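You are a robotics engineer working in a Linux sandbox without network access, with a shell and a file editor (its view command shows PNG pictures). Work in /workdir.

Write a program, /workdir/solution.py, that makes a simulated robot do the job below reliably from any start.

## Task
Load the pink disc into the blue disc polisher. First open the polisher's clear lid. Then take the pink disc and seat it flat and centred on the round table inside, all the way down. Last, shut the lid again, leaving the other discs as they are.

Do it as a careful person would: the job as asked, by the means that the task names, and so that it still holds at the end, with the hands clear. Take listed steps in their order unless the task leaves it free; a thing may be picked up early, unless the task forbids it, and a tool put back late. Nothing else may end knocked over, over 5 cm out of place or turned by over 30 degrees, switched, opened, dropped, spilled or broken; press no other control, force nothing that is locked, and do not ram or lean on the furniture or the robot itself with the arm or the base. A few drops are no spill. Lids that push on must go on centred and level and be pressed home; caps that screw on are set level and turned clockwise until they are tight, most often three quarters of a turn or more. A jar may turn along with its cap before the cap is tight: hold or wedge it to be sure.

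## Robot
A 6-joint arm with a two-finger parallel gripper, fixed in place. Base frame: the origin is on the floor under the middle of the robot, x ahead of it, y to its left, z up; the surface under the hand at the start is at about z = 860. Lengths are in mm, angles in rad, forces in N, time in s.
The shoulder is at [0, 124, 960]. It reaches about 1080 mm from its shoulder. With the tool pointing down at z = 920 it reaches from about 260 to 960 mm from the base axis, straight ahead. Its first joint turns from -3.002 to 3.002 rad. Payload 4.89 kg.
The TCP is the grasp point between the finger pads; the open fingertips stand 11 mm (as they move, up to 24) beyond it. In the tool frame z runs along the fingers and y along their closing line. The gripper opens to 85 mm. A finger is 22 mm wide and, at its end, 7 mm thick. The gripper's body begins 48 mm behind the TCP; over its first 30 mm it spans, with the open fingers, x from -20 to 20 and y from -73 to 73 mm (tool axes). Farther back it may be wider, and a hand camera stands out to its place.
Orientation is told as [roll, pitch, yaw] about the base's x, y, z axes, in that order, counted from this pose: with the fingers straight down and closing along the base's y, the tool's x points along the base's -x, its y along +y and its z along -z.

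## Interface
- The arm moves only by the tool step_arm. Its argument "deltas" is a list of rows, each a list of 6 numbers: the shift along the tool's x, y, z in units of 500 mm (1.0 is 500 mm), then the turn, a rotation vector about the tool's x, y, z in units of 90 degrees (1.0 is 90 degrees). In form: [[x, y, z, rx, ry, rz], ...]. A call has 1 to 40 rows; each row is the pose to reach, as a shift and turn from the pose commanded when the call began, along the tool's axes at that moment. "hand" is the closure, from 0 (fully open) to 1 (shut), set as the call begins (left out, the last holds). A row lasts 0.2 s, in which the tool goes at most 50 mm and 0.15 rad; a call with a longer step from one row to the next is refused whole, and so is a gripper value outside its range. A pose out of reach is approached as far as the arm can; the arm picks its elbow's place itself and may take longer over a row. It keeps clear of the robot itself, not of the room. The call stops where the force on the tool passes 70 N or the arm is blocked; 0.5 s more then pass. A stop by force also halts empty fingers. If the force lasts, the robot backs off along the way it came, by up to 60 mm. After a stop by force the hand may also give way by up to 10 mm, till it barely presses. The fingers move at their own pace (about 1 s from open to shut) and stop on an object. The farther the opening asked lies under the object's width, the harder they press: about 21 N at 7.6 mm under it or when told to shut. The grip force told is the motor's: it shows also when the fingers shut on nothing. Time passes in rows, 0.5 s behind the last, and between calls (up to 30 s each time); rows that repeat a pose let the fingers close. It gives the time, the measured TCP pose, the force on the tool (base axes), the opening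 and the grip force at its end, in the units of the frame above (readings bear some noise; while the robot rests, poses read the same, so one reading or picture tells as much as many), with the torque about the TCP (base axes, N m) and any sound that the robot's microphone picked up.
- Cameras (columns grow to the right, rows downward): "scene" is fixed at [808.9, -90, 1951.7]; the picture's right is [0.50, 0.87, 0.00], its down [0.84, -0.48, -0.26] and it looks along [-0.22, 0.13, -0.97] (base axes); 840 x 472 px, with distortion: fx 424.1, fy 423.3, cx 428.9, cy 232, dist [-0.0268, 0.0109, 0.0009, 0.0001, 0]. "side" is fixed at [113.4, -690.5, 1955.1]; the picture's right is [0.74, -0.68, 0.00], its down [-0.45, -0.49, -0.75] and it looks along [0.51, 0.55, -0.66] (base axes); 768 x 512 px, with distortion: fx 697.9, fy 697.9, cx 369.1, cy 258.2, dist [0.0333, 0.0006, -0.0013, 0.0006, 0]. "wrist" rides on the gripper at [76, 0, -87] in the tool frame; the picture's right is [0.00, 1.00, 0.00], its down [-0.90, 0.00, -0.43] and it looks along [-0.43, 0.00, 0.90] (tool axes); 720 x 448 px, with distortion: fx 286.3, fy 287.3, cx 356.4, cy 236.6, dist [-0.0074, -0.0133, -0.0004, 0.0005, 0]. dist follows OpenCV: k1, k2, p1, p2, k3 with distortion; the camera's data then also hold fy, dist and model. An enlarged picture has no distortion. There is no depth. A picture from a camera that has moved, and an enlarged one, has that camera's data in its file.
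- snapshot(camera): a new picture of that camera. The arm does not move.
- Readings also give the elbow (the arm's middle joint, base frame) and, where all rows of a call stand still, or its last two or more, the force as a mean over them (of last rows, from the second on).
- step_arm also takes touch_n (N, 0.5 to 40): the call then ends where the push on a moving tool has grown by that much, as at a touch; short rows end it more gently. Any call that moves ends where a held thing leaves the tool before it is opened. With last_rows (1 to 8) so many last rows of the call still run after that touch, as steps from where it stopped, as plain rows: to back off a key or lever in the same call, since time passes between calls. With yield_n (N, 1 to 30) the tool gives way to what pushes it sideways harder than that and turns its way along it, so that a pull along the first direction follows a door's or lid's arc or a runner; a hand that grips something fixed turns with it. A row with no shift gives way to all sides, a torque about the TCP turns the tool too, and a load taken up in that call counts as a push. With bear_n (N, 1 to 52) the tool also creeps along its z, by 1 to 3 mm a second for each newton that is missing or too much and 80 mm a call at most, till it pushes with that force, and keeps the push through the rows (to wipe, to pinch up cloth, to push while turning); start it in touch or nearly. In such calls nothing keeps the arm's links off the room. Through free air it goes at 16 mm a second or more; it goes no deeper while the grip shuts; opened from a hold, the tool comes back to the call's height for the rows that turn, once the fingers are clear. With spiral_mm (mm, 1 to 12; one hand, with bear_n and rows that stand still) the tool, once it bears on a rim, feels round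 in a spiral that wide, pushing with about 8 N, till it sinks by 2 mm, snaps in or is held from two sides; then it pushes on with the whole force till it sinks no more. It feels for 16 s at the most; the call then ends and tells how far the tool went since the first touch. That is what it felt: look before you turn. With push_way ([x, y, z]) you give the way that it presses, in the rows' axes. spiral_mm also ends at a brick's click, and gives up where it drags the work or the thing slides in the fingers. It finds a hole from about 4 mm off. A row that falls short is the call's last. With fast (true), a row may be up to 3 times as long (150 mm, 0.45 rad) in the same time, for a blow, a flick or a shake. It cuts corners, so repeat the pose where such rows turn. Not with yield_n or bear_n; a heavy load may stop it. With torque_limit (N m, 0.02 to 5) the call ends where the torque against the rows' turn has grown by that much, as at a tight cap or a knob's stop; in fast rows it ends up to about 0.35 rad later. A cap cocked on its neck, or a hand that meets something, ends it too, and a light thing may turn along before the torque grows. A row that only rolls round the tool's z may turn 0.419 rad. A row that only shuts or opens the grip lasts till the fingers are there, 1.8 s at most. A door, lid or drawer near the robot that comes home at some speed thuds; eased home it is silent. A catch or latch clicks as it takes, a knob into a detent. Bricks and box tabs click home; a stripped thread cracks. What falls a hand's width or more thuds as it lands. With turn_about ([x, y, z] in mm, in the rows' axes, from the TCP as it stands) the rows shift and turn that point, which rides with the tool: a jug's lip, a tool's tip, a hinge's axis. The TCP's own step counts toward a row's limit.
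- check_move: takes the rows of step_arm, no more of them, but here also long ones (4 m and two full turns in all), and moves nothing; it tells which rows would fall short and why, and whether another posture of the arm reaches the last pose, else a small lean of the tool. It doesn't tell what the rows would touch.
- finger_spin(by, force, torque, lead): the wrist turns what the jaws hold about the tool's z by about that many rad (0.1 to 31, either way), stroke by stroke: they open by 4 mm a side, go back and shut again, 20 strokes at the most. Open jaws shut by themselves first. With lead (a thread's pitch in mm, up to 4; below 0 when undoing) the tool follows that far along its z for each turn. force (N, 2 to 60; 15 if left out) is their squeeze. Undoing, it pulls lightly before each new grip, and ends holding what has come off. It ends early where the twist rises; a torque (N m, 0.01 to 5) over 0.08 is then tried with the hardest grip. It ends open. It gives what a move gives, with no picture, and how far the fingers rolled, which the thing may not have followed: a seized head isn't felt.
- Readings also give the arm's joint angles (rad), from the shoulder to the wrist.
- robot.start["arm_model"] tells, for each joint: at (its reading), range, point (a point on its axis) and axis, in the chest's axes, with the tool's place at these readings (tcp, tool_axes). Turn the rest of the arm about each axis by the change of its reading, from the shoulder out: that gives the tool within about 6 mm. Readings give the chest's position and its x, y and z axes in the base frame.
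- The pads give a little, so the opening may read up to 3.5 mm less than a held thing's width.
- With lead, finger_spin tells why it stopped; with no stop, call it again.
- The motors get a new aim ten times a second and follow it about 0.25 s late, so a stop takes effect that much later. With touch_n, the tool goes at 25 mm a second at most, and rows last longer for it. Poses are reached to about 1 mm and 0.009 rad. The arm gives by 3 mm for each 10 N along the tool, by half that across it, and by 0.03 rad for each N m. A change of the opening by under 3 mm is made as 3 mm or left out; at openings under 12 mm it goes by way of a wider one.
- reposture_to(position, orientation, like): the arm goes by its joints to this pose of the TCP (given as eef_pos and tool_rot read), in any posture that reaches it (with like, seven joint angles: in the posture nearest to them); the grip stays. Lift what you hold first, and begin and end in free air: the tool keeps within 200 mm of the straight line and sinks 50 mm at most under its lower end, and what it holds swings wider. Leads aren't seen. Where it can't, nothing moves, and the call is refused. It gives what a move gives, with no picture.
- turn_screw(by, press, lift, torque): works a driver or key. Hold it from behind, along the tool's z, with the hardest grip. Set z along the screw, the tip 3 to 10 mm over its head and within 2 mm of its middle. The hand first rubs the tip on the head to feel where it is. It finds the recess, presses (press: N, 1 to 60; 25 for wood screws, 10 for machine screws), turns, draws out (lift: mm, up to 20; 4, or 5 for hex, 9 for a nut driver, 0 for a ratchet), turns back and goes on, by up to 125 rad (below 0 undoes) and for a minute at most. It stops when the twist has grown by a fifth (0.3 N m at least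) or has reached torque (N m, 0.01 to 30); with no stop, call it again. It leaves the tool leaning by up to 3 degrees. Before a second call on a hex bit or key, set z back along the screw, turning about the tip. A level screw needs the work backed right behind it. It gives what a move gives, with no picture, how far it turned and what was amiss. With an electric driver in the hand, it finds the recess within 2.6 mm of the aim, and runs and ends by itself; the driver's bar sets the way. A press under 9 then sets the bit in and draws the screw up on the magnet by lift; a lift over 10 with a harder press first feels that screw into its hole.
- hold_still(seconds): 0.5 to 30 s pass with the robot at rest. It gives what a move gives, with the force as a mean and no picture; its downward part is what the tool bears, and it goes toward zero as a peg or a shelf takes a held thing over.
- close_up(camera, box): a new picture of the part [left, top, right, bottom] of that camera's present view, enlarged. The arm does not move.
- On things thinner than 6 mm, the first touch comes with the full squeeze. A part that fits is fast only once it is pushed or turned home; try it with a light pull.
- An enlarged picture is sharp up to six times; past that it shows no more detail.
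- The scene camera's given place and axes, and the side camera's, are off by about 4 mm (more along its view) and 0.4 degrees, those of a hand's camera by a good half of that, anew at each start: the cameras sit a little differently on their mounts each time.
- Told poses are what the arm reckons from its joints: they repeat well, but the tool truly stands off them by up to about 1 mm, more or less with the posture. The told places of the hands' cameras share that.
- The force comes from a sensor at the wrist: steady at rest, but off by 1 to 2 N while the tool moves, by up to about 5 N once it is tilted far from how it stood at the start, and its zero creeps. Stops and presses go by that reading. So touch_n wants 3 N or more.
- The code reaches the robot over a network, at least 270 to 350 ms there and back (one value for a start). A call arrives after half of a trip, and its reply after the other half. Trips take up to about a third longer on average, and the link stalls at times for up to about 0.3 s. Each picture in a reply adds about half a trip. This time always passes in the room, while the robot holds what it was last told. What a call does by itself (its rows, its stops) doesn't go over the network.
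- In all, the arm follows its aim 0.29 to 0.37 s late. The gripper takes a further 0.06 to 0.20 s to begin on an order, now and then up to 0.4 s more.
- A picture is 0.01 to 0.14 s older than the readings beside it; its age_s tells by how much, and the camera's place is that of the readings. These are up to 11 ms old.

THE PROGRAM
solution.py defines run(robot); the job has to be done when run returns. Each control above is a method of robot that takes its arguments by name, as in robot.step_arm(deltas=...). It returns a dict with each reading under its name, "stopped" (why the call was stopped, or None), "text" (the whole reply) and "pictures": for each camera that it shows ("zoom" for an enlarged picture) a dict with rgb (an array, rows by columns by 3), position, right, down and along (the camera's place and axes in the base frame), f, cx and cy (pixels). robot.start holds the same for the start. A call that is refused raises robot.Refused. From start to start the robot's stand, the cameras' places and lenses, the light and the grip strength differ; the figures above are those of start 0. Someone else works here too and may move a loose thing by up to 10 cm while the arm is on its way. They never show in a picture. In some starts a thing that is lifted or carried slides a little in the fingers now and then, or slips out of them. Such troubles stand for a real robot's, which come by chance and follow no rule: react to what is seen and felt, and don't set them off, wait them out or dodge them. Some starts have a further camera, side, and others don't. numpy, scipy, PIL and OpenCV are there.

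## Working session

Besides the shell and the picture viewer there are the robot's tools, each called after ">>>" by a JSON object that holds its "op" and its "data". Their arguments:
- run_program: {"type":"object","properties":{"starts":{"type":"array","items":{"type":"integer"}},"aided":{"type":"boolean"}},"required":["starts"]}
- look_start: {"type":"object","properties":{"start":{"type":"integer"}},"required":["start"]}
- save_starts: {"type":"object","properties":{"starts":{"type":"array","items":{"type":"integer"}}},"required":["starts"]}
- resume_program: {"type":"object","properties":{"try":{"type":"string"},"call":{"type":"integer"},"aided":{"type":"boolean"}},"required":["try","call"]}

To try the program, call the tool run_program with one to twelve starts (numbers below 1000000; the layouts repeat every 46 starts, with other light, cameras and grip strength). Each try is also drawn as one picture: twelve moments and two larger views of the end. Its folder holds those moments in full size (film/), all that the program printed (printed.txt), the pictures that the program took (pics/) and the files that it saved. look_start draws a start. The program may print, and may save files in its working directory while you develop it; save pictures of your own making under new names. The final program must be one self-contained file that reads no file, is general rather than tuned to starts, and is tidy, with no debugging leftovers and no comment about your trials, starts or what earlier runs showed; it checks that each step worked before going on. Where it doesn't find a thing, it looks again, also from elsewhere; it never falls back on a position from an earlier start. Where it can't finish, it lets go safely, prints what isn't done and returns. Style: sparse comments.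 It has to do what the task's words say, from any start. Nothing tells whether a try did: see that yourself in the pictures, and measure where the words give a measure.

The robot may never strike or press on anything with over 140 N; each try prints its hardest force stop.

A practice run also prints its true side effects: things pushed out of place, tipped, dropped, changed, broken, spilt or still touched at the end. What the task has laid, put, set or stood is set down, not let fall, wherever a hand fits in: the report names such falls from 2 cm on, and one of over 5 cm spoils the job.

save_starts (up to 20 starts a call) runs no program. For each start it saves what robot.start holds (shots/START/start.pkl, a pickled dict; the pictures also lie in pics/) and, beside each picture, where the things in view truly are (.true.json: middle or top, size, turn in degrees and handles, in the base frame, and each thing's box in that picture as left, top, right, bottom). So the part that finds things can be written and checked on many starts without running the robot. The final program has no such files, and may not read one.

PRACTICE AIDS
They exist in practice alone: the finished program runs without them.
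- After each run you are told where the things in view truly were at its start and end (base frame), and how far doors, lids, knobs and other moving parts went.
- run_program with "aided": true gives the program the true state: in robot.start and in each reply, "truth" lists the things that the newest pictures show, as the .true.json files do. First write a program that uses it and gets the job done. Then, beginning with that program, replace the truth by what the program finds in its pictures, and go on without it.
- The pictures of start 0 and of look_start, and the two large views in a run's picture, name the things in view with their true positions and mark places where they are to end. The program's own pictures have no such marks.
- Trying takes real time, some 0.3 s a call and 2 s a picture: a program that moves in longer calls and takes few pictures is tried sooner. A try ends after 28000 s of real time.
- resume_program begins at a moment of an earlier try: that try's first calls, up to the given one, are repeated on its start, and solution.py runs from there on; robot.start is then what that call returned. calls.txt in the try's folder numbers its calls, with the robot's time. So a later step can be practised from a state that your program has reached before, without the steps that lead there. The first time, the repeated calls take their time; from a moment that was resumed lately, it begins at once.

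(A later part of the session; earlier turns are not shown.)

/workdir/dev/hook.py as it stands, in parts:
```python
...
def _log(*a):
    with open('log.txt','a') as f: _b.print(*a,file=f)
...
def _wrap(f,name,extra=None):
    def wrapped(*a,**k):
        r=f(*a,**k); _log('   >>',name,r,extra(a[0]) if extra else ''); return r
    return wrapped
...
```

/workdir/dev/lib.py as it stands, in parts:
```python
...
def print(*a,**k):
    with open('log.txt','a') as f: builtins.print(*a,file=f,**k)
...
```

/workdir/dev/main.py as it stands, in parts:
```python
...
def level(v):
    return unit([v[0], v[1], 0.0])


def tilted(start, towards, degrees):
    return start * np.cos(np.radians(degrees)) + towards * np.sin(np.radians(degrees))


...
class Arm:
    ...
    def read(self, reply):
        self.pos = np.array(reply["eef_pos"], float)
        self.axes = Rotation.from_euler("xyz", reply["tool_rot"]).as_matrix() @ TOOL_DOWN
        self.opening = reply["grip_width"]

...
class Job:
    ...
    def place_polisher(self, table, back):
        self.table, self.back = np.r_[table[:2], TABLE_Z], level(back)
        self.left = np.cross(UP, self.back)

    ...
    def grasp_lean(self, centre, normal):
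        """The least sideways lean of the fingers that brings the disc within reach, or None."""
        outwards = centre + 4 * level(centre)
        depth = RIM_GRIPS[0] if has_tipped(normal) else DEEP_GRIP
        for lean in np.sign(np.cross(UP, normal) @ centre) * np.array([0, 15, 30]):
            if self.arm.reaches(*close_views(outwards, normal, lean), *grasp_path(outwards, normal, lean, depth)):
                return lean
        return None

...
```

View /workdir/runs/029_start35/film.png

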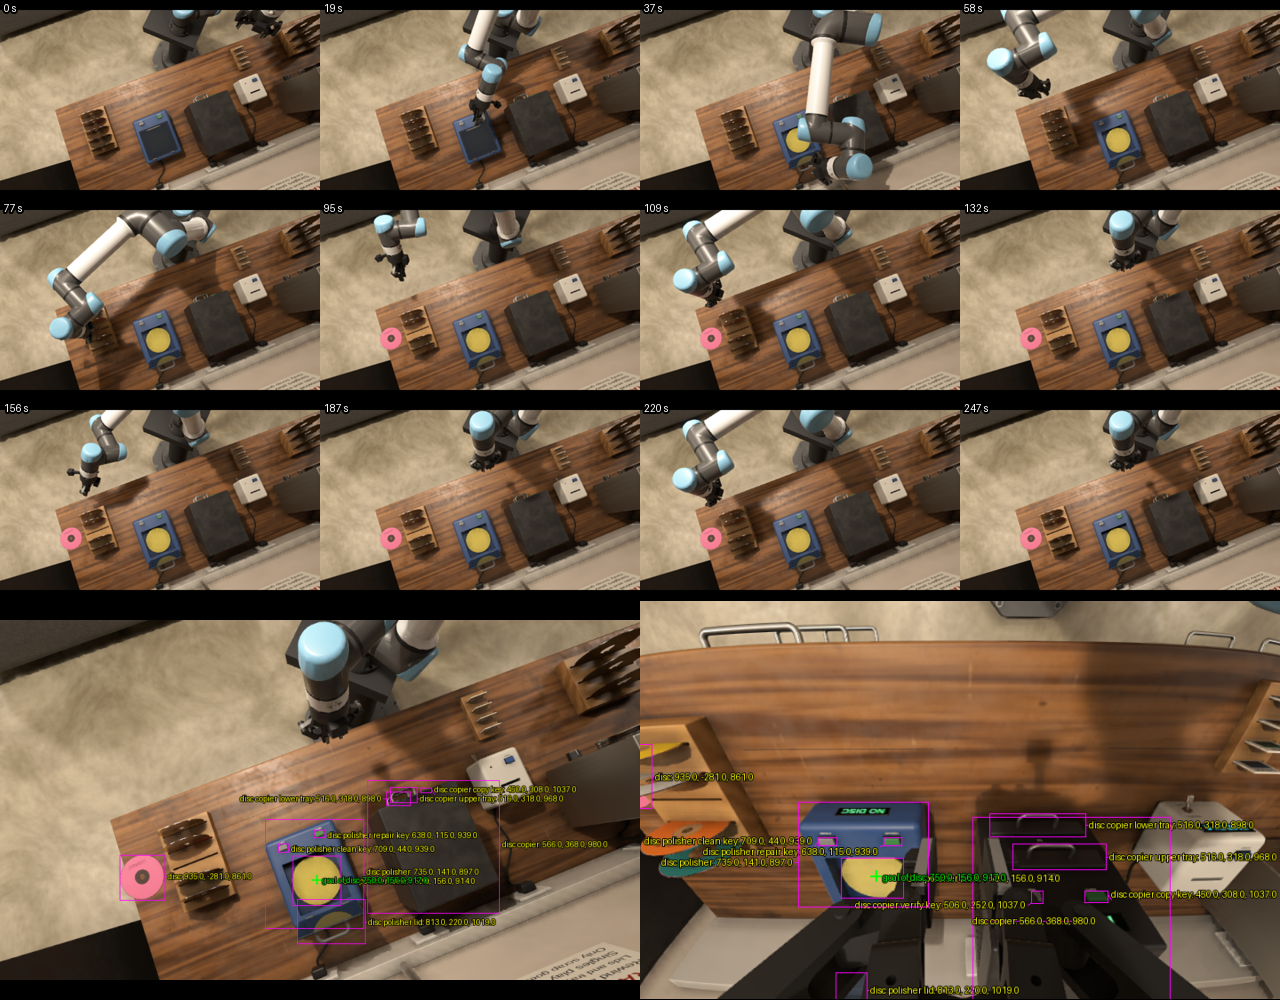

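```bash
cd /workdir/dev; python3 - <<'E'
s=open('main.py').read()
old='''        """The least sideways lean of the fingers that brings the disc within reach, or None."""
        outwards = centre + 4 * level(centre)
'''
new='''        """The least sideways lean of the fingers that brings the disc's faces within reach, or None."""
        if abs(normal[2]) > 0.7:
            return None
        outwards = centre + 4 * level(centre)
'''
assert old in s
s=s.replace(old,new)
open('main.py','w').write(s)
E
cat > hook_move.py <<'E'

# ---- experiment: the program's belief is shifted, as if the polisher had been moved
def _shift(self,tag):
    rs=np.random.RandomState(int(abs(self.table[0])*1000)%100000); a=rs.uniform(0,6.28); d=rs.uniform(40,100); yaw=rs.uniform(-12,12)
    self.place_polisher(self.table+d*np.array([np.cos(a),np.sin(a),0]),tilted(self.back,self.left,yaw)); _log('SHIFT',tag,d,np.degrees(a),yaw,self.table)
_lay=Job.lay_disc; _shut=Job.shut_lid; _done=set()
def _l(self):
    if 'l' not in _done: _done.add('l'); _shift(self,'lay')
    return _lay(self)
def _s(self):
    if 's' not in _done: _done.add('s'); _shift(self,'shut')
    return _shut(self)
Job.lay_disc=_l; Job.shut_lid=_s
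Job.place_polisher=_wrap(Job.place_polisher,'place_polisher',lambda j:(j.table,np.degrees(np.arctan2(j.back[1],j.back[0]))))
E
cat main.py hook.py hook_move.py > ../solution.py
```

```text
(no output)
```

>>> {"op": "run_program", "data": {"starts": [10,12,13,14], "aided": true}}

```text
start 10: the program ran to its end; ended at 145 s after 70 calls; force stops 0; side effects: none; picture: runs/030_start10/film.png
truly, at the start (base frame, mm): disc polisher lid middle [747.0, 83.0, 940.0], turned to -0.0 degrees (shut 0.0, open 100.0); disc middle [833.0, -228.0, 926.0], turned -45.0 degrees; disc polisher well top [750.0, 85.0, 917.0], turned -45.0 degrees; disc copier verify key middle [506.0, 181.0, 1037.0], slid to -0.0 (shut 0.0, open 3.0); disc copier copy key middle [450.0, 238.0, 1037.0], slid to -0.0 (shut 0.0, open 3.0); disc polisher repair key middle [638.0, 44.0, 939.0], slid to -0.0 (shut 0.0, open 3.0); disc polisher clean key middle [709.0, -27.0, 939.0], slid to -0.0 (shut 0.0, open 3.0); disc copier upper tray middle [516.0, 248.0, 968.0], slid to 0.0 (shut 0.0, open 150.0); disc copier middle [566.0, 297.0, 980.0], turned -45.0 degrees
truly, at the end (base frame, mm): disc polisher lid middle [747.0, 83.0, 940.0], turned to -0.0 degrees (shut 0.0, open 100.0); disc middle [748.0, 86.0, 918.0], turned 180.0 degrees; disc polisher well top [750.0, 85.0, 917.0], turned -45.0 degrees; disc polisher repair key middle [638.0, 44.0, 939.0], slid to -0.0 (shut 0.0, open 3.0); disc polisher clean key middle [709.0, -27.0, 939.0], slid to -0.0 (shut 0.0, open 3.0); disc copier verify key middle [506.0, 181.0, 1037.0], slid to -0.0 (shut 0.0, open 3.0); disc polisher middle [735.0, 71.0, 897.0], turned -45.0 degrees; disc polisher table middle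 [750.0, 85.0, 914.0], turned to -0.4 degrees (shut 0.0, open 360.0); disc copier copy key middle [450.0, 238.0, 1037.0], slid to -0.0 (shut 0.0, open 3.0); disc copier upper tray middle [516.0, 248.0, 968.0], slid to 0.0 (shut 0.0, open 150.0); disc middle [801.0, -260.0, 926.0], turned -45.0 degrees; disc middle [769.0, -292.0, 926.0], turned -45.0 degrees; disc copier middle [566.0, 297.0, 980.0], turned -45.0 degrees; disc copier lower tray middle [516.0, 248.0, 898.0], slid to 0.0 (shut 0.0, open 150.0); disc middle [864.0, -196.0, 926.0], turned -45.0 degrees; disc middle [896.0, -164.0, 926.0], turned -45.0 degrees
truly, parts that move: disc polisher lid turns from 0 (shut) to 100 (open) degrees: -0 at the start, -0 to 97.2 on the way, -0 at the end; disc copier verify key slides from 0 (shut) to 3 (open) mm: -0 at the start, -0 to -0 on the way, -0 at the end; disc copier copy key slides from 0 (shut) to 3 (open) mm: -0 at the start, -0 to -0 on the way, -0 at the end; disc polisher repair key slides from 0 (shut) to 3 (open) mm: -0 at the start, -0 to -0 on the way, -0 at the end; disc polisher clean key slides from 0 (shut) to 3 (open) mm: -0 at the start, -0 to -0 on the way, -0 at the end; disc copier upper tray slides from 0 (shut) to 150 (open) mm: 0 at the start, 0 to 0 on the way, 0 at the end; disc copier lower tray slides from 0 (shut) to 150 (open) mm: 0 at the start, 0 to 0 on the way, 0 at the end; disc polisher table turns from 0 (shut) to 360 (open) degrees: -0 at the start, -0.5 to -0 on the way, -0.4 at the end

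start 12: the program ran to its end; ended at 155 s after 74 calls; force stops 0; side effects: none; picture: runs/030_start12/film.png
truly, at the start (base frame, mm): disc polisher lid middle [782.0, 118.0, 940.0], turned to -0.0 degrees (shut 0.0, open 100.0); disc middle [868.0, -193.0, 926.0], turned -45.0 degrees; disc polisher well top [785.0, 120.0, 917.0], turned -45.0 degrees; disc copier copy key middle [485.0, 273.0, 1037.0], slid to -0.0 (shut 0.0, open 3.0); disc copier verify key middle [542.0, 216.0, 1037.0], slid to -0.0 (shut 0.0, open 3.0); disc copier upper tray middle [552.0, 283.0, 968.0], slid to 0.0 (shut 0.0, open 150.0); slide scanner scan key middle [306.0, 450.0, 974.0], slid to -0.0 (shut 0.0, open 3.0); disc copier middle [601.0, 332.0, 980.0], turned -45.0 degrees; slide scanner film switch middle [309.0, 383.0, 894.0], turned to -0.0 degrees (shut 0.0, open 40.0); disc copier lower tray middle [552.0, 283.0, 898.0], slid to 0.0 (shut 0.0, open 150.0); photo slide middle [165.0, 349.0, 891.0], turned -45.0 degrees; slide scanner middle [346.0, 460.0, 915.0], turned -45.0 degrees; photo slide middle [188.0, 372.0, 891.0], turned -45.0 degrees; photo slide middle [143.0, 327.0, 891.0], turned -45.0 degrees; photo slide middle [211.0, 395.0, 891.0], turned -45.0 degrees; slide holder middle [177.0, 361.0, 870.0], turned -45.0 degrees
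truly, at the end (base frame, mm): disc polisher lid middle [782.0, 118.0, 940.0], turned to -0.0 degrees (shut 0.0, open 100.0); disc middle [784.0, 120.0, 918.0], turned 180.0 degrees; disc polisher well top [785.0, 120.0, 917.0], turned -45.0 degrees; disc polisher repair key middle [673.0, 79.0, 939.0], slid to -0.0 (shut 0.0, open 3.0); disc polisher clean key middle [744.0, 8.0, 939.0], slid to -0.0 (shut 0.0, open 3.0); disc copier verify key middle [542.0, 216.0, 1037.0], slid to -0.0 (shut 0.0, open 3.0); disc polisher middle [771.0, 106.0, 897.0], turned -45.0 degrees; disc polisher table middle [785.0, 120.0, 914.0], turned to -0.5 degrees (shut 0.0, open 360.0); disc copier copy key middle [485.0, 273.0, 1037.0], slid to -0.0 (shut 0.0, open 3.0); disc copier upper tray middle [552.0, 283.0, 968.0], slid to 0.0 (shut 0.0, open 150.0); disc middle [836.0, -225.0, 926.0], turned -45.0 degrees; disc middle [804.0, -257.0, 926.0], turned -45.0 degrees; disc copier middle [601.0, 332.0, 980.0], turned -45.0 degrees; disc copier lower tray middle [552.0, 283.0, 898.0], slid to 0.0 (shut 0.0, open 150.0); disc middle [900.0, -161.0, 926.0], turned -45.0 degrees; disc middle [931.0, -129.0, 926.0], turned -45.0 degrees
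truly, parts that move: disc polisher lid turns from 0 (shut) to 100 (open) degrees: -0 at the start, -0 to 97.1 on the way, -0 at the end; disc copier copy key slides from 0 (shut) to 3 (open) mm: -0 at the start, -0 to -0 on the way, -0 at the end; disc copier verify key slides from 0 (shut) to 3 (open) mm: -0 at the start, -0 to -0 on the way, -0 at the end; disc copier upper tray slides from 0 (shut) to 150 (open) mm: 0 at the start, 0 to 0 on the way, 0 at the end; slide scanner scan key slides from 0 (shut) to 3 (open) mm: -0 at the start, -0 to -0 on the way, -0 at the end; slide scanner film switch turns from 0 (shut) to 40 (open) degrees: -0 at the start, -0 to -0 on the way, -0 at the end; disc copier lower tray slides from 0 (shut) to 150 (open) mm: 0 at the start, 0 to 0 on the way, 0 at the end; disc polisher repair key slides from 0 (shut) to 3 (open) mm: -0 at the start, -0 to -0 on the way, -0 at the end

start 13: the program ran to its end; ended at 178 s after 92 calls; force stops 0; side effects: none; picture: runs/030_start13/film.png
truly, at the start (base frame, mm): disc polisher lid middle [712.0, 118.0, 940.0], turned to -0.0 degrees (shut 0.0, open 100.0); disc middle [797.0, -193.0, 926.0], turned -45.0 degrees; disc polisher well top [714.0, 120.0, 917.0], turned -45.0 degrees; disc copier copy key middle [415.0, 273.0, 1037.0], slid to -0.0 (shut 0.0, open 3.0); disc copier verify key middle [471.0, 216.0, 1037.0], slid to -0.0 (shut 0.0, open 3.0); disc copier upper tray middle [481.0, 283.0, 968.0], slid to 0.0 (shut 0.0, open 150.0); disc copier middle [531.0, 332.0, 980.0], turned -45.0 degrees; slide scanner scan key middle [236.0, 450.0, 974.0], slid to -0.0 (shut 0.0, open 3.0); disc copier lower tray middle [481.0, 283.0, 898.0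], slid to 0.0 (shut 0.0, open 150.0); slide scanner film switch middle [239.0, 383.0, 894.0], turned to -0.0 degrees (shut 0.0, open 40.0); slide scanner middle [276.0, 460.0, 915.0], turned -45.0 degrees; disc polisher repair key middle [603.0, 79.0, 939.0], slid to -0.0 (shut 0.0, open 3.0); photo slide middle [140.0, 395.0, 891.0], turned -45.0 degrees; photo slide middle [118.0, 372.0, 891.0], turned -45.0 degrees; photo slide middle [95.0, 349.0, 891.0], turned -45.0 degrees; photo slide middle [72.0, 327.0, 891.0], turned -45.0 degrees
truly, at the end (base frame, mm): disc polisher lid middle [711.0, 117.0, 940.0], turned to -0.0 degrees (shut 0.0, open 100.0); disc middle [713.0, 118.0, 918.0], turned -180.0 degrees; disc polisher well top [713.0, 120.0, 917.0], turned -45.0 degrees; disc polisher repair key middle [601.0, 79.0, 939.0], slid to -0.0 (shut 0.0, open 3.0); disc polisher clean key middle [672.0, 8.0, 939.0], slid to -0.0 (shut 0.0, open 3.0); disc copier verify key middle [471.0, 216.0, 1037.0], slid to -0.0 (shut 0.0, open 3.0); disc polisher middle [699.0, 106.0, 897.0], turned -45.0 degrees; disc polisher table middle [713.0, 120.0, 914.0], turned to -0.5 degrees (shut 0.0, open 360.0); disc copier copy key middle [415.0, 273.0, 1037.0], slid to -0.0 (shut 0.0, open 3.0); disc copier upper tray middle [481.0, 283.0, 968.0], slid to 0.0 (shut 0.0, open 150.0); disc middle [765.0, -225.0, 926.0], turned -45.0 degrees; disc middle [734.0, -257.0, 926.0], turned -45.0 degrees; disc copier middle [531.0, 332.0, 980.0], turned -45.0 degrees; disc copier lower tray middle [481.0, 283.0, 898.0], slid to 0.0 (shut 0.0, open 150.0); disc middle [829.0, -161.0, 926.0], turned -45.0 degrees; disc middle [861.0, -129.0, 926.0], turned -45.0 degrees
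truly, parts that move: disc polisher lid turns from 0 (shut) to 100 (open) degrees: -0 at the start, -0 to 99.3 on the way, -0 at the end; disc copier copy key slides from 0 (shut) to 3 (open) mm: -0 at the start, -0 to -0 on the way, -0 at the end; disc copier verify key slides from 0 (shut) to 3 (open) mm: -0 at the start, -0 to -0 on the way, -0 at the end; disc copier upper tray slides from 0 (shut) to 150 (open) mm: 0 at the start, 0 to 0 on the way, 0 at the end; slide scanner scan key slides from 0 (shut) to 3 (open) mm: -0 at the start, -0 to -0 on the way, -0 at the end; disc copier lower tray slides from 0 (shut) to 150 (open) mm: 0 at the start, 0 to 0 on the way, 0 at the end; slide scanner film switch turns from 0 (shut) to 40 (open) degrees: -0 at the start, -0 to -0 on the way, -0 at the end; disc polisher repair key slides from 0 (shut) to 3 (open) mm: -0 at the start, -0 to -0 on the way, -0 at the end

start 14: the program ran to its end; ended at 167 s after 101 calls; force stops 0; side effects: none; picture: runs/030_start14/film.png
truly, at the start (base frame, mm): disc polisher lid middle [747.0, 153.0, 940.0], turned to -0.0 degrees (shut 0.0, open 100.0); disc middle [832.0, -157.0, 926.0], turned -45.0 degrees; disc polisher well top [750.0, 156.0, 917.0], turned -45.0 degrees
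truly, at the end (base frame, mm): disc polisher lid middle [814.0, 220.0, 1019.0], turned to 96.7 degrees (shut 0.0, open 100.0); disc middle [794.0, -16.0, 877.0], turned -129.0 degrees; disc polisher well top [750.0, 156.0, 917.0], turned -45.0 degrees; disc polisher repair key middle [638.0, 115.0, 939.0], slid to -0.0 (shut 0.0, open 3.0); disc polisher clean key middle [709.0, 44.0, 939.0], slid to -0.0 (shut 0.0, open 3.0); disc copier verify key middle [506.0, 252.0, 1037.0], slid to -0.0 (shut 0.0, open 3.0); disc middle [769.0, -221.0, 926.0], turned -45.0 degrees; disc middle [801.0, -189.0, 926.0], turned -45.0 degrees; disc polisher middle [735.0, 142.0, 897.0], turned -45.0 degrees; disc copier copy key middle [450.0, 308.0, 1037.0], slid to -0.0 (shut 0.0, open 3.0); disc polisher table middle [750.0, 156.0, 914.0], turned to 0.0 degrees (shut 0.0, open 360.0); disc middle [864.0, -126.0, 926.0], turned -45.0 degrees; disc stand middle [834.0, -155.0, 880.0], turned -45.0 degrees; disc copier upper tray middle [516.0, 318.0, 968.0], slid to 0.0 (shut 0.0, open 150.0)
truly, parts that move: disc polisher lid turns from 0 (shut) to 100 (open) degrees: -0 at the start, -0 to 97.3 on the way, 96.7 at the end; disc polisher repair key slides from 0 (shut) to 3 (open) mm: -0 at the start, -0 to -0 on the way, -0 at the end; disc copier verify key slides from 0 (shut) to 3 (open) mm: -0 at the start, -0 to -0 on the way, -0 at the end; disc polisher clean key slides from 0 (shut) to 3 (open) mm: -0 at the start, -0 to -0 on the way, -0 at the end; disc copier upper tray slides from 0 (shut) to 150 (open) mm: 0 at the start, 0 to 0 on the way, 0 at the end; disc copier copy key slides from 0 (shut) to 3 (open) mm: -0 at the start, -0 to -0 on the way, -0 at the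 end; disc copier lower tray slides from 0 (shut) to 150 (open) mm: 0 at the start, 0 to 0 on the way, 0 at the end; disc polisher table turns from 0 (shut) to 360 (open) degrees: 0 at the start, 0 to 0 on the way, 0 at the end
Not done: seat the pink disc, shut the lid (the pink disc was not found).
```

```bash
cd /workdir/runs; for s in 10 12 13; do echo "== $s"; sed -n '/SHIFT lay/,$p' 030_start$s/log.txt | grep -E "SHIFT|!!|place_pol|>> disc_offset|stopped" | cut -c1-150 | head -24; done; echo == 14; sed -n '/grip_disc/,$p' 030_start14/log.txt | cut -c1-200 | head -50
```

```text
== 10
SHIFT lay 51.08355402981106 3.3259199103470336 -8.989662579283323 [800.3  88.2 917. ]
   >> place_polisher None (array([749.2,  85.9, 917. ]), np.float64(44.75481431644276))
45 lay_disc 93.1 [ 749.3   96.1 1018.5] f [0.  0.5 0.7] w 1.5 q6 -0.049 stopped in row 26: the force on the tool changed by as much as was ask 
46 lay_disc 94.6 [ 749.2   96.1 1018.5] f [0.5 0.3 0.7] w 1.5 q6 -0.049 stopped in row 3: the force on the tool changed by as much as was aske 
   >> disc_offset [-2.   0.6  0. ] 
   >> place_polisher None (array([730.4,  36.5, 917. ]), np.float64(45.99912753463786))
SHIFT shut 52.89957445546363 249.21027063693296 1.2443132181950887 [730.4  36.5 917. ]
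   >> place_polisher None (array([746.6,  87.3, 917. ]), np.float64(45.79731796328734))
67 turn_lid 138.9 [691.4  43.3 974.9] f [-3.3  2.8  0.8] w 8.0 q6 0.796 stopped in row 8: the force on the tool changed by as much as was aske 
== 12
SHIFT lay 71.04236521782862 9.547367484453863 -7.3838949059491 [854.8 130.4 917. ]
   >> place_polisher None (array([784.4, 119.6, 917. ]), np.float64(45.11217842320241))
49 lay_disc 99.8 [ 784.1  129.  1017.1] f [0.3 0.7 1.2] w 1.6 q6 -0.005 stopped in row 26: the force on the tool changed by as much as was ask 
50 lay_disc 101.2 [ 784.1  129.  1017.1] f [0.5 0.6 0.7] w 1.6 q6 -0.007 stopped in row 3: the force on the tool changed by as much as was aske 
   >> disc_offset [-0.8 -0.6  0. ] 
   >> place_polisher None (array([863.1, 138.5, 917. ]), np.float64(35.980953004859046))
SHIFT shut 80.88882497493879 13.566121936143233 -9.131225418343362 [863.1 138.5 917. ]
   >> place_polisher None (array([783.1, 119.4, 917. ]), np.float64(45.20211401570978))
== 13
SHIFT lay 95.60394272762404 255.81054548726985 6.2240091039562415 [691.1  26.3 917. ]
   >> place_polisher None (array([714.2, 119.5, 917. ]), np.float64(44.821399778271854))
62 lay_disc 116.5 [ 714.7  129.9 1018. ] f [ 0.1 -0.2  0.3] w 1.6 q6 -0.002 stopped in row 27: the force on the tool changed by as much as was ask 
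63 lay_disc 118.0 [ 714.7  129.9 1018. ] f [0.1 0.  0.4] w 1.6 q6 -0.002 stopped in row 3: the force on the tool changed by as much as was aske 
   >> disc_offset [-0.9 -2.   0. ] 
   >> place_polisher None (array([644.6,  81.4, 917. ]), np.float64(44.51734198636377))
SHIFT shut 79.39115797109966 208.73595082618436 -0.30405779190808246 [644.6  81.4 917. ]
   >> place_polisher None (array([713.5, 117.5, 917. ]), np.float64(44.0335438801164))
80 take_bar 150.0 [ 792.1  216.9 1109.1] f [-0.8  1.1 -0.2] w 20.8 q6 0.984 stopped in row 6: the force on the tool changed by as much as was aske 
81 take_bar 151.6 [ 792.3  217.2 1109.1] f [-0.9  0.9 -0.2] w 20.8 q6 0.984 stopped in row 4: the force on the tool changed by as much as was aske 
== 14
51 grip_disc 90.5 [ 833.8 -156.1 1041.9] f [-0.6  0.  -0.7] w 24.0 q6 -2.723  
52 grip_disc 94.7 [ 834.1 -156.4  966.6] f [-0.3  0.3 -0.1] w 24.0 q6 -2.724  
53 grip_disc 96.6 [ 834.1 -156.4  966.7] f [-0.3  0.  -0.3] w 1.5 q6 -2.724  
   >> grip_disc True 
54 draw_disc 98.6 [ 833.8 -156.2 1016.6] f [-0.1 -0.1 -0.9] w 1.5 q6 -2.724  
55 draw_disc 100.8 [ 798.7 -121.7 1125.9] f [ 0.3 -0.2 -0.6] w 1.5 q6 -2.697  
   >> draw_disc True 
   >> place_polisher None (array([796.5,  65.9, 917. ]), np.float64(54.33419730656739))
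SHIFT lay 99.36755592602344 297.4357876238012 9.33419730656739 [796.5  65.9 917. ]
56 look_inside 104.4 [ 797.6   11.8 1132.5] f [-0.5 -0.5 -0.3] w 0.0 q6 -0.96 stopped in row 14: the held thing left the tool; the commanded pose is ['heard: thud']
   !! Trouble the arm was stopped on its way
57 let_go 105.9 [ 797.2   11.7 1132.5] f [-1.  -0.3  0.2] w 24.0 q6 -0.96  
   >> let_go None 
58 look_inside 108.2 [ 797.1   65.7 1134.1] f [-0.1  0.2  0. ] w 31.9 q6 -0.251  
59 look_inside truth [([794.0, -16.0, 877.0], 164, -129.0)] [96.7]
60 look_inside 109.8 [ 796.    65.8 1134.2] f [0. 0. 0.] w 31.9 q6 -0.255  
61 look_inside truth [([794.0, -16.0, 877.0], 164, -129.0)] [96.7]
62 look_inside 112.7 [ 796.1   65.8 1134.3] f [-0.1 -0.6  0.1] w 31.9 q6 -1.045  
63 look_inside truth [([794.0, -16.0, 877.0], 164, -129.0)] [96.7]
64 look_inside 117.1 [ 796.4   65.7 1133.6] f [-0.3  0.2 -0.1] w 31.9 q6 0.529  
65 look_inside truth [([794.0, -16.0, 877.0], 164, -129.0)] [96.7]
   >> disc_offset None 
67 search_disc 122.2 [ 799.8 -306.1 1159.2] f [-0.3  1.  -0.1] w 24.0 q6 -1.557  
68 search_disc truth [([794.0, -16.0, 877.0], 164, -129.0)] [96.7]
70 search_disc 125.9 [ 782.3 -329.9 1079.9] f [0.7 2.8 0.5] w 24.0 q6 -1.85  
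71 search_disc truth [([794.0, -16.0, 877.0], 164, -129.0)] [96.7]
73 search_disc 130.3 [ 616.1 -272.  1160.3] f [-0.1  0.6 -0.3] w 24.0 q6 -1.689  
74 search_disc truth [([794.0, -16.0, 877.0], 164, -129.0)] [96.7]
75 search_disc would fall short: row 1 (row 1: joint 3 at its end (1 is at the shoulder); short by 142.0 mm and 0.0 rad; no clear posture reaches the last pose from here)
77 search_disc 134.2 [ 511.6  -73.5 1161.1] f [ 0.   0.3 -0.4] w 24.0 q6 -1.501  
78 search_disc truth [([794.0, -16.0, 877.0], 164, -129.0)] [96.7]
   !! Trouble the pink disc was not found
79 let_go 135.9 [ 511.8  -73.7 1161. ] f [ 0.1  0.8 -0.6] w 24.0 q6 -1.501  
   >> let_go None 
80 look_inside 138.9 [ 796.5   66.7 1134.3] f [-0.7  0.2 -0.3] w 31.9 q6 -0.257  
81 look_inside truth [([794.0, -16.0, 877.0], 164, -129.0)] [96.7]
82 look_inside 140.6 [ 796.1   65.3 1134.4] f [-0.7  0.  -0.2] w 31.9 q6 -0.26  
83 look_inside truth [([794.0, -16.0, 877.0], 164, -129.0)] [96.7]
84 look_inside 143.6 [ 796.1   66.5 1134.6] f [-0.9  0.4 -0.4] w 31.9 q6 -1.038  
85 look_inside truth [([794.0, -16.0, 877.0], 164, -129.0)] [96.7]
86 look_inside 147.9 [ 796.7   65.8 1133.6] f [-0.2  0.4 -0.1] w 31.9 q6 0.531  
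87 look_inside truth [([794.0, -16.0, 877.0], 164, -129.0)] [96.7]
   >> disc_offset None 
89 search_disc 153.0 [ 800.5 -306.6 1159.2] f [-0.5  1.2 -0.6] w 24.0 q6 -1.564  
90 search_disc truth [([794.0, -16.0, 877.0], 164, -129.0)] [96.7]
92 search_disc 156.6 [ 782.7 -330.3 1079.7] f [ 0.7  3.1 -0.3] w 24.0 q6 -1.85  
93 search_disc truth [([794.0, -16.0, 877.0], 164, -129.0)] [96.7]
95 search_disc 161.0 [ 615.7 -271.9 1160. ] f [ 0.   0.5 -0.5] w 24.0 q6 -1.689  
96 search_disc truth [([794.0, -16.0, 877.0], 164, -129.0)] [96.7]
97 search_disc would fall short: row 1 (row 1: joint 3 at its end (1 is at the shoulder); short by 142.0 mm and 0.0 rad; no clear posture reaches the last pose from here)
```

View /workdir/runs/030_start14/film.png

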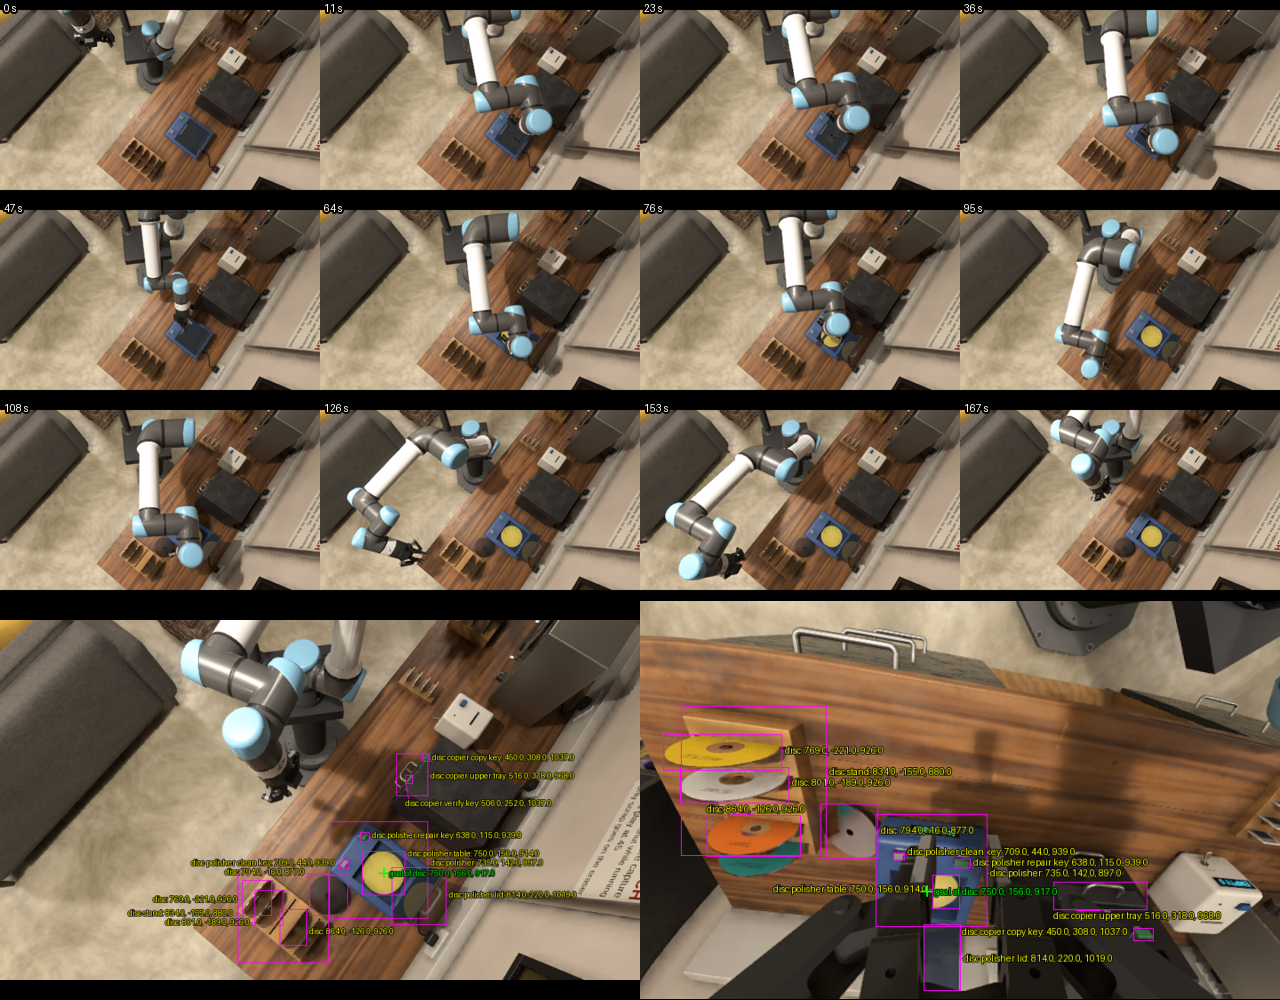

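```bash
cd /workdir; python3 - <<'E'
import glob,re,numpy as np
n=0
for f in sorted(glob.glob('runs/0[0123]*/log.txt')):
    L=open(f).read().split('\n')
    ev=[]
    for i,l in enumerate(L):
        if 'held thing left' in l:
            prev=[x for x in L[:i] if re.match(r'\d+ \w+ [\d.]+ \[',x)]
            ev.append('LEFT '+re.sub(r' f \[.*?\]','',l)[:95]+' | prev '+prev[-1][:45])
    m=[re.match(r'\d+ lay_disc [\d.]+ \[\s*([\d.-]+)\s+([\d.-]+)\s+([\d.-]+)',l) for l in L if 'lay_disc' in l and 'stopped' in l]
    z=[round(float(x[3])-917-102,0) for x in m if x][:1]
    n+=1
    if ev or (z and abs(z[0])>3.5): print(f[5:-8],z,*ev,sep='  ')
print(n)
E
```

```text
015_start12  [-4.0]
015_start15  []  LEFT 36 pull_disc 75.4 [ 833.8 -225.  1085.3] w 0.0 q6 -2.798 stopped in row 4: the held thing left  | prev 35 pull_disc 73.8 [ 834.  -225.5 1014.8] f [0
015_start9  [5.0]  LEFT 35 pull_disc 74.0 [ 835.4 -155.9 1015.7] w 0.0 q6 -2.714 stopped in row 5: the held thing left  | prev 34 pull_disc 71.8 [ 834.4 -156.4  965.6] f [-
016_start15  [35.0]
016_start20  [8.0]
016_start29  [8.0]
019_start30  [3.0]  LEFT 51 pull_disc 100.5 [ 863.3 -184.6 1015.6] w 0.0 q6 -2.74 stopped in row 5: the held thing left  | prev 50 grip_disc 98.2 [ 863.4 -184.5  965.5] f [ 
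022_start33  [35.0]
022_start35  [-4.0]
022_start38  [-4.0]
027_start44  [5.0]
029_start31  [36.0]
030_start14  []  LEFT 56 look_inside 104.4 [ 797.6   11.8 1132.5] w 0.0 q6 -0.96 stopped in row 14: the held thing le | prev 55 draw_disc 100.8 [ 798.7 -121.7 1125.9] f [
76
```

```bash
cd /workdir/runs; ls -d *start14; for d in 015_start14 017_start14; do echo == $d; grep -nE "take_disc|draw|lay_disc|look_inside|lift|grip_disc" $d/log.txt | cut -c1-190 | head -16; done; cat 030_start14/calls.txt | sed -n 52,60p | cut -c1-200
```

```text
015_start14
017_start14
030_start14
== 015_start14
45:37 lay_disc 81.9 [ 750.   163.9 1134.8] f [ 0.1 -0.2 -0.6] w 1.5 q6 0.038  
46:38 lay_disc 83.5 [ 750.7  163.7 1059.8] f [-0.8 -0.1  0. ] w 1.5 q6 0.04  
47:39 lay_disc 89.3 [ 750.   164.5 1016.5] f [-0.3  0.1  0.9] w 1.5 q6 0.042 stopped in row 25: the force on the tool changed by as much as was ask 
48:40 lay_disc 92.7 [750.8 138.2 988.6] f [-2.3  2.2  1.7] w 1.5 q6 -0.335  
49:41 lay_disc 94.5 [750.7 138.3 988.5] f [-2.1  2.2  1.7] w 7.9 q6 -0.335  
50:42 lay_disc 96.8 [ 750.5  115.9 1008.3] f [-1.9  2.5  0.5] w 7.9 q6 -0.377  
51:43 lay_disc 98.6 [ 750.5  116.  1008.3] f [-1.8  2.2  0.5] w 31.9 q6 -0.377  
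52:44 lay_disc 103.4 [751.1 102.  947.9] f [-1.5  0.8  1.1] w 31.9 q6 -0.162  
53:45 lay_disc 105.0 [750.1  96.2 947.9] f [-1.8  1.4  0.7] w 31.9 q6 -0.171  
54:46 lay_disc 107.6 [ 750.4  154.3 1042.1] f [-0.2  0.1 -0.5] w 31.9 q6 0.031  
55:   >> lay_disc True 
== 017_start14
52 94.7 s step_arm
53 96.6 s step_arm
54 98.6 s step_arm
55 100.8 s step_arm
56 104.4 s step_arm
57 105.9 s step_arm
58 108.2 s step_arm
59 108.5 s snapshot
60 109.8 s step_arm
```

```bash
cd /workdir; cat > solution.py <<'E'
def run(robot):
    r = robot.snapshot(camera="wrist")
    s = robot.snapshot(camera="scene")
    print(robot.start["eef_pos"], robot.start["grip_width"])
    for x in (r, s):
        print([(t["centre"], t.get("tilt"), t.get("yaw")) for t in x["truth"] if t["name"] == "disc"])
E
```

```text
(no output)
```

>>> {"op": "resume_program", "data": {"try": "030_start14", "call": 55, "aided": true}}

```text
start 14: the program ran to its end; ended at 102 s after 2 calls; force stops 0; side effects: disc is still touched; picture: runs/031_start14/film.png
truly, at the start (base frame, mm): disc polisher lid middle [747.0, 153.0, 940.0], turned to -0.0 degrees (shut 0.0, open 100.0); disc middle [832.0, -157.0, 926.0], turned -45.0 degrees; disc polisher well top [750.0, 156.0, 917.0], turned -45.0 degrees
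truly, at the end (base frame, mm): disc polisher lid middle [814.0, 220.0, 1019.0], turned to 96.7 degrees (shut 0.0, open 100.0); disc middle [799.0, -121.0, 1085.0], turned -45.0 degrees; disc polisher well top [750.0, 156.0, 917.0], turned -45.0 degrees; disc middle [864.0, -126.0, 926.0], turned -45.0 degrees; disc middle [801.0, -189.0, 926.0], turned -45.0 degrees; disc middle [896.0, -94.0, 926.0], turned -45.0 degrees; disc middle [769.0, -221.0, 926.0], turned -45.0 degrees; disc stand middle [834.0, -155.0, 880.0], turned -45.0 degrees; disc polisher clean key middle [709.0, 44.0, 939.0], slid to -0.0 (shut 0.0, open 3.0); disc polisher repair key middle [638.0, 115.0, 939.0], slid to -0.0 (shut 0.0, open 3.0); disc polisher table middle [750.0, 156.0, 914.0], turned to 0.0 degrees (shut 0.0, open 360.0); disc polisher middle [735.0, 142.0, 897.0], turned -45.0 degrees; disc polisher plug middle [950.0, 257.0, 955.0], turned -45.0 degrees; transfer bench third top drawer middle [767.0, -82.0, 692.0], slid to 0.0 (shut 0.0, open 400.0); disc polisher cord middle [900.0, 237.0, 876.0]
truly, parts that move: disc polisher lid turns from 0 (shut) to 100 (open) degrees: -0 at the start, -0 to 97.3 on the way, 96.7 at the end; disc polisher repair key slides from 0 (shut) to 3 (open) mm: -0 at the start, -0 to -0 on the way, -0 at the end; disc copier verify key slides from 0 (shut) to 3 (open) mm: -0 at the start, -0 to -0 on the way, -0 at the end; disc polisher clean key slides from 0 (shut) to 3 (open) mm: -0 at the start, -0 to -0 on the way, -0 at the end; disc copier upper tray slides from 0 (shut) to 150 (open) mm: 0 at the start, 0 to 0 on the way, 0 at the end; disc copier copy key slides from 0 (shut) to 3 (open) mm: -0 at the start, -0 to -0 on the way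, -0 at the end; disc copier lower tray slides from 0 (shut) to 150 (open) mm: 0 at the start, 0 to 0 on the way, 0 at the end; transfer bench third top drawer slides from 0 (shut) to 400 (open) mm: 0 at the start, 0 to 0 on the way, 0 at the end
[798.9, -121.9, 1125.9] 1.5
[([799.0, -121.0, 1085.0], 90, -45.0), ([864.0, -126.0, 926.0], 93, -45.0), ([801.0, -189.0, 926.0], 93, -45.0), ([896.0, -94.0, 926.0], 93, -45.0), ([769.0, -221.0, 926.0], 93, -45.0)]
[([799.0, -121.0, 1085.0], 90, -45.0), ([864.0, -126.0, 926.0], 93, -45.0), ([801.0, -189.0, 926.0], 93, -45.0), ([896.0, -94.0, 926.0], 93, -45.0), ([769.0, -221.0, 926.0], 93, -45.0)]
```

```bash
cd /workdir; cp dev/main.py solution.py; python3 - <<'E'
import ast,re
src=open('solution.py').read(); t=ast.parse(src)
names=[n.id for n in ast.walk(t) if isinstance(n,ast.Name) and isinstance(n.ctx,ast.Load)]+[n.attr for n in ast.walk(t) if isinstance(n,ast.Attribute)]
defs=[n.name for n in ast.walk(t) if isinstance(n,(ast.FunctionDef,ast.ClassDef))]+[n.id for n in ast.walk(t) if isinstance(n,ast.Name) and isinstance(n.ctx,ast.Store)]
print('unused:',sorted({d for d in defs if d not in names}))
print('max line',max(map(len,src.split('\n'))), 'lines',src.count('\n'))
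print(re.findall(r'open\(|truth|print\(',src))
E
```

```text
unused: ['_', '__init__', 'run']
max line 115 lines 783
['print(']
```

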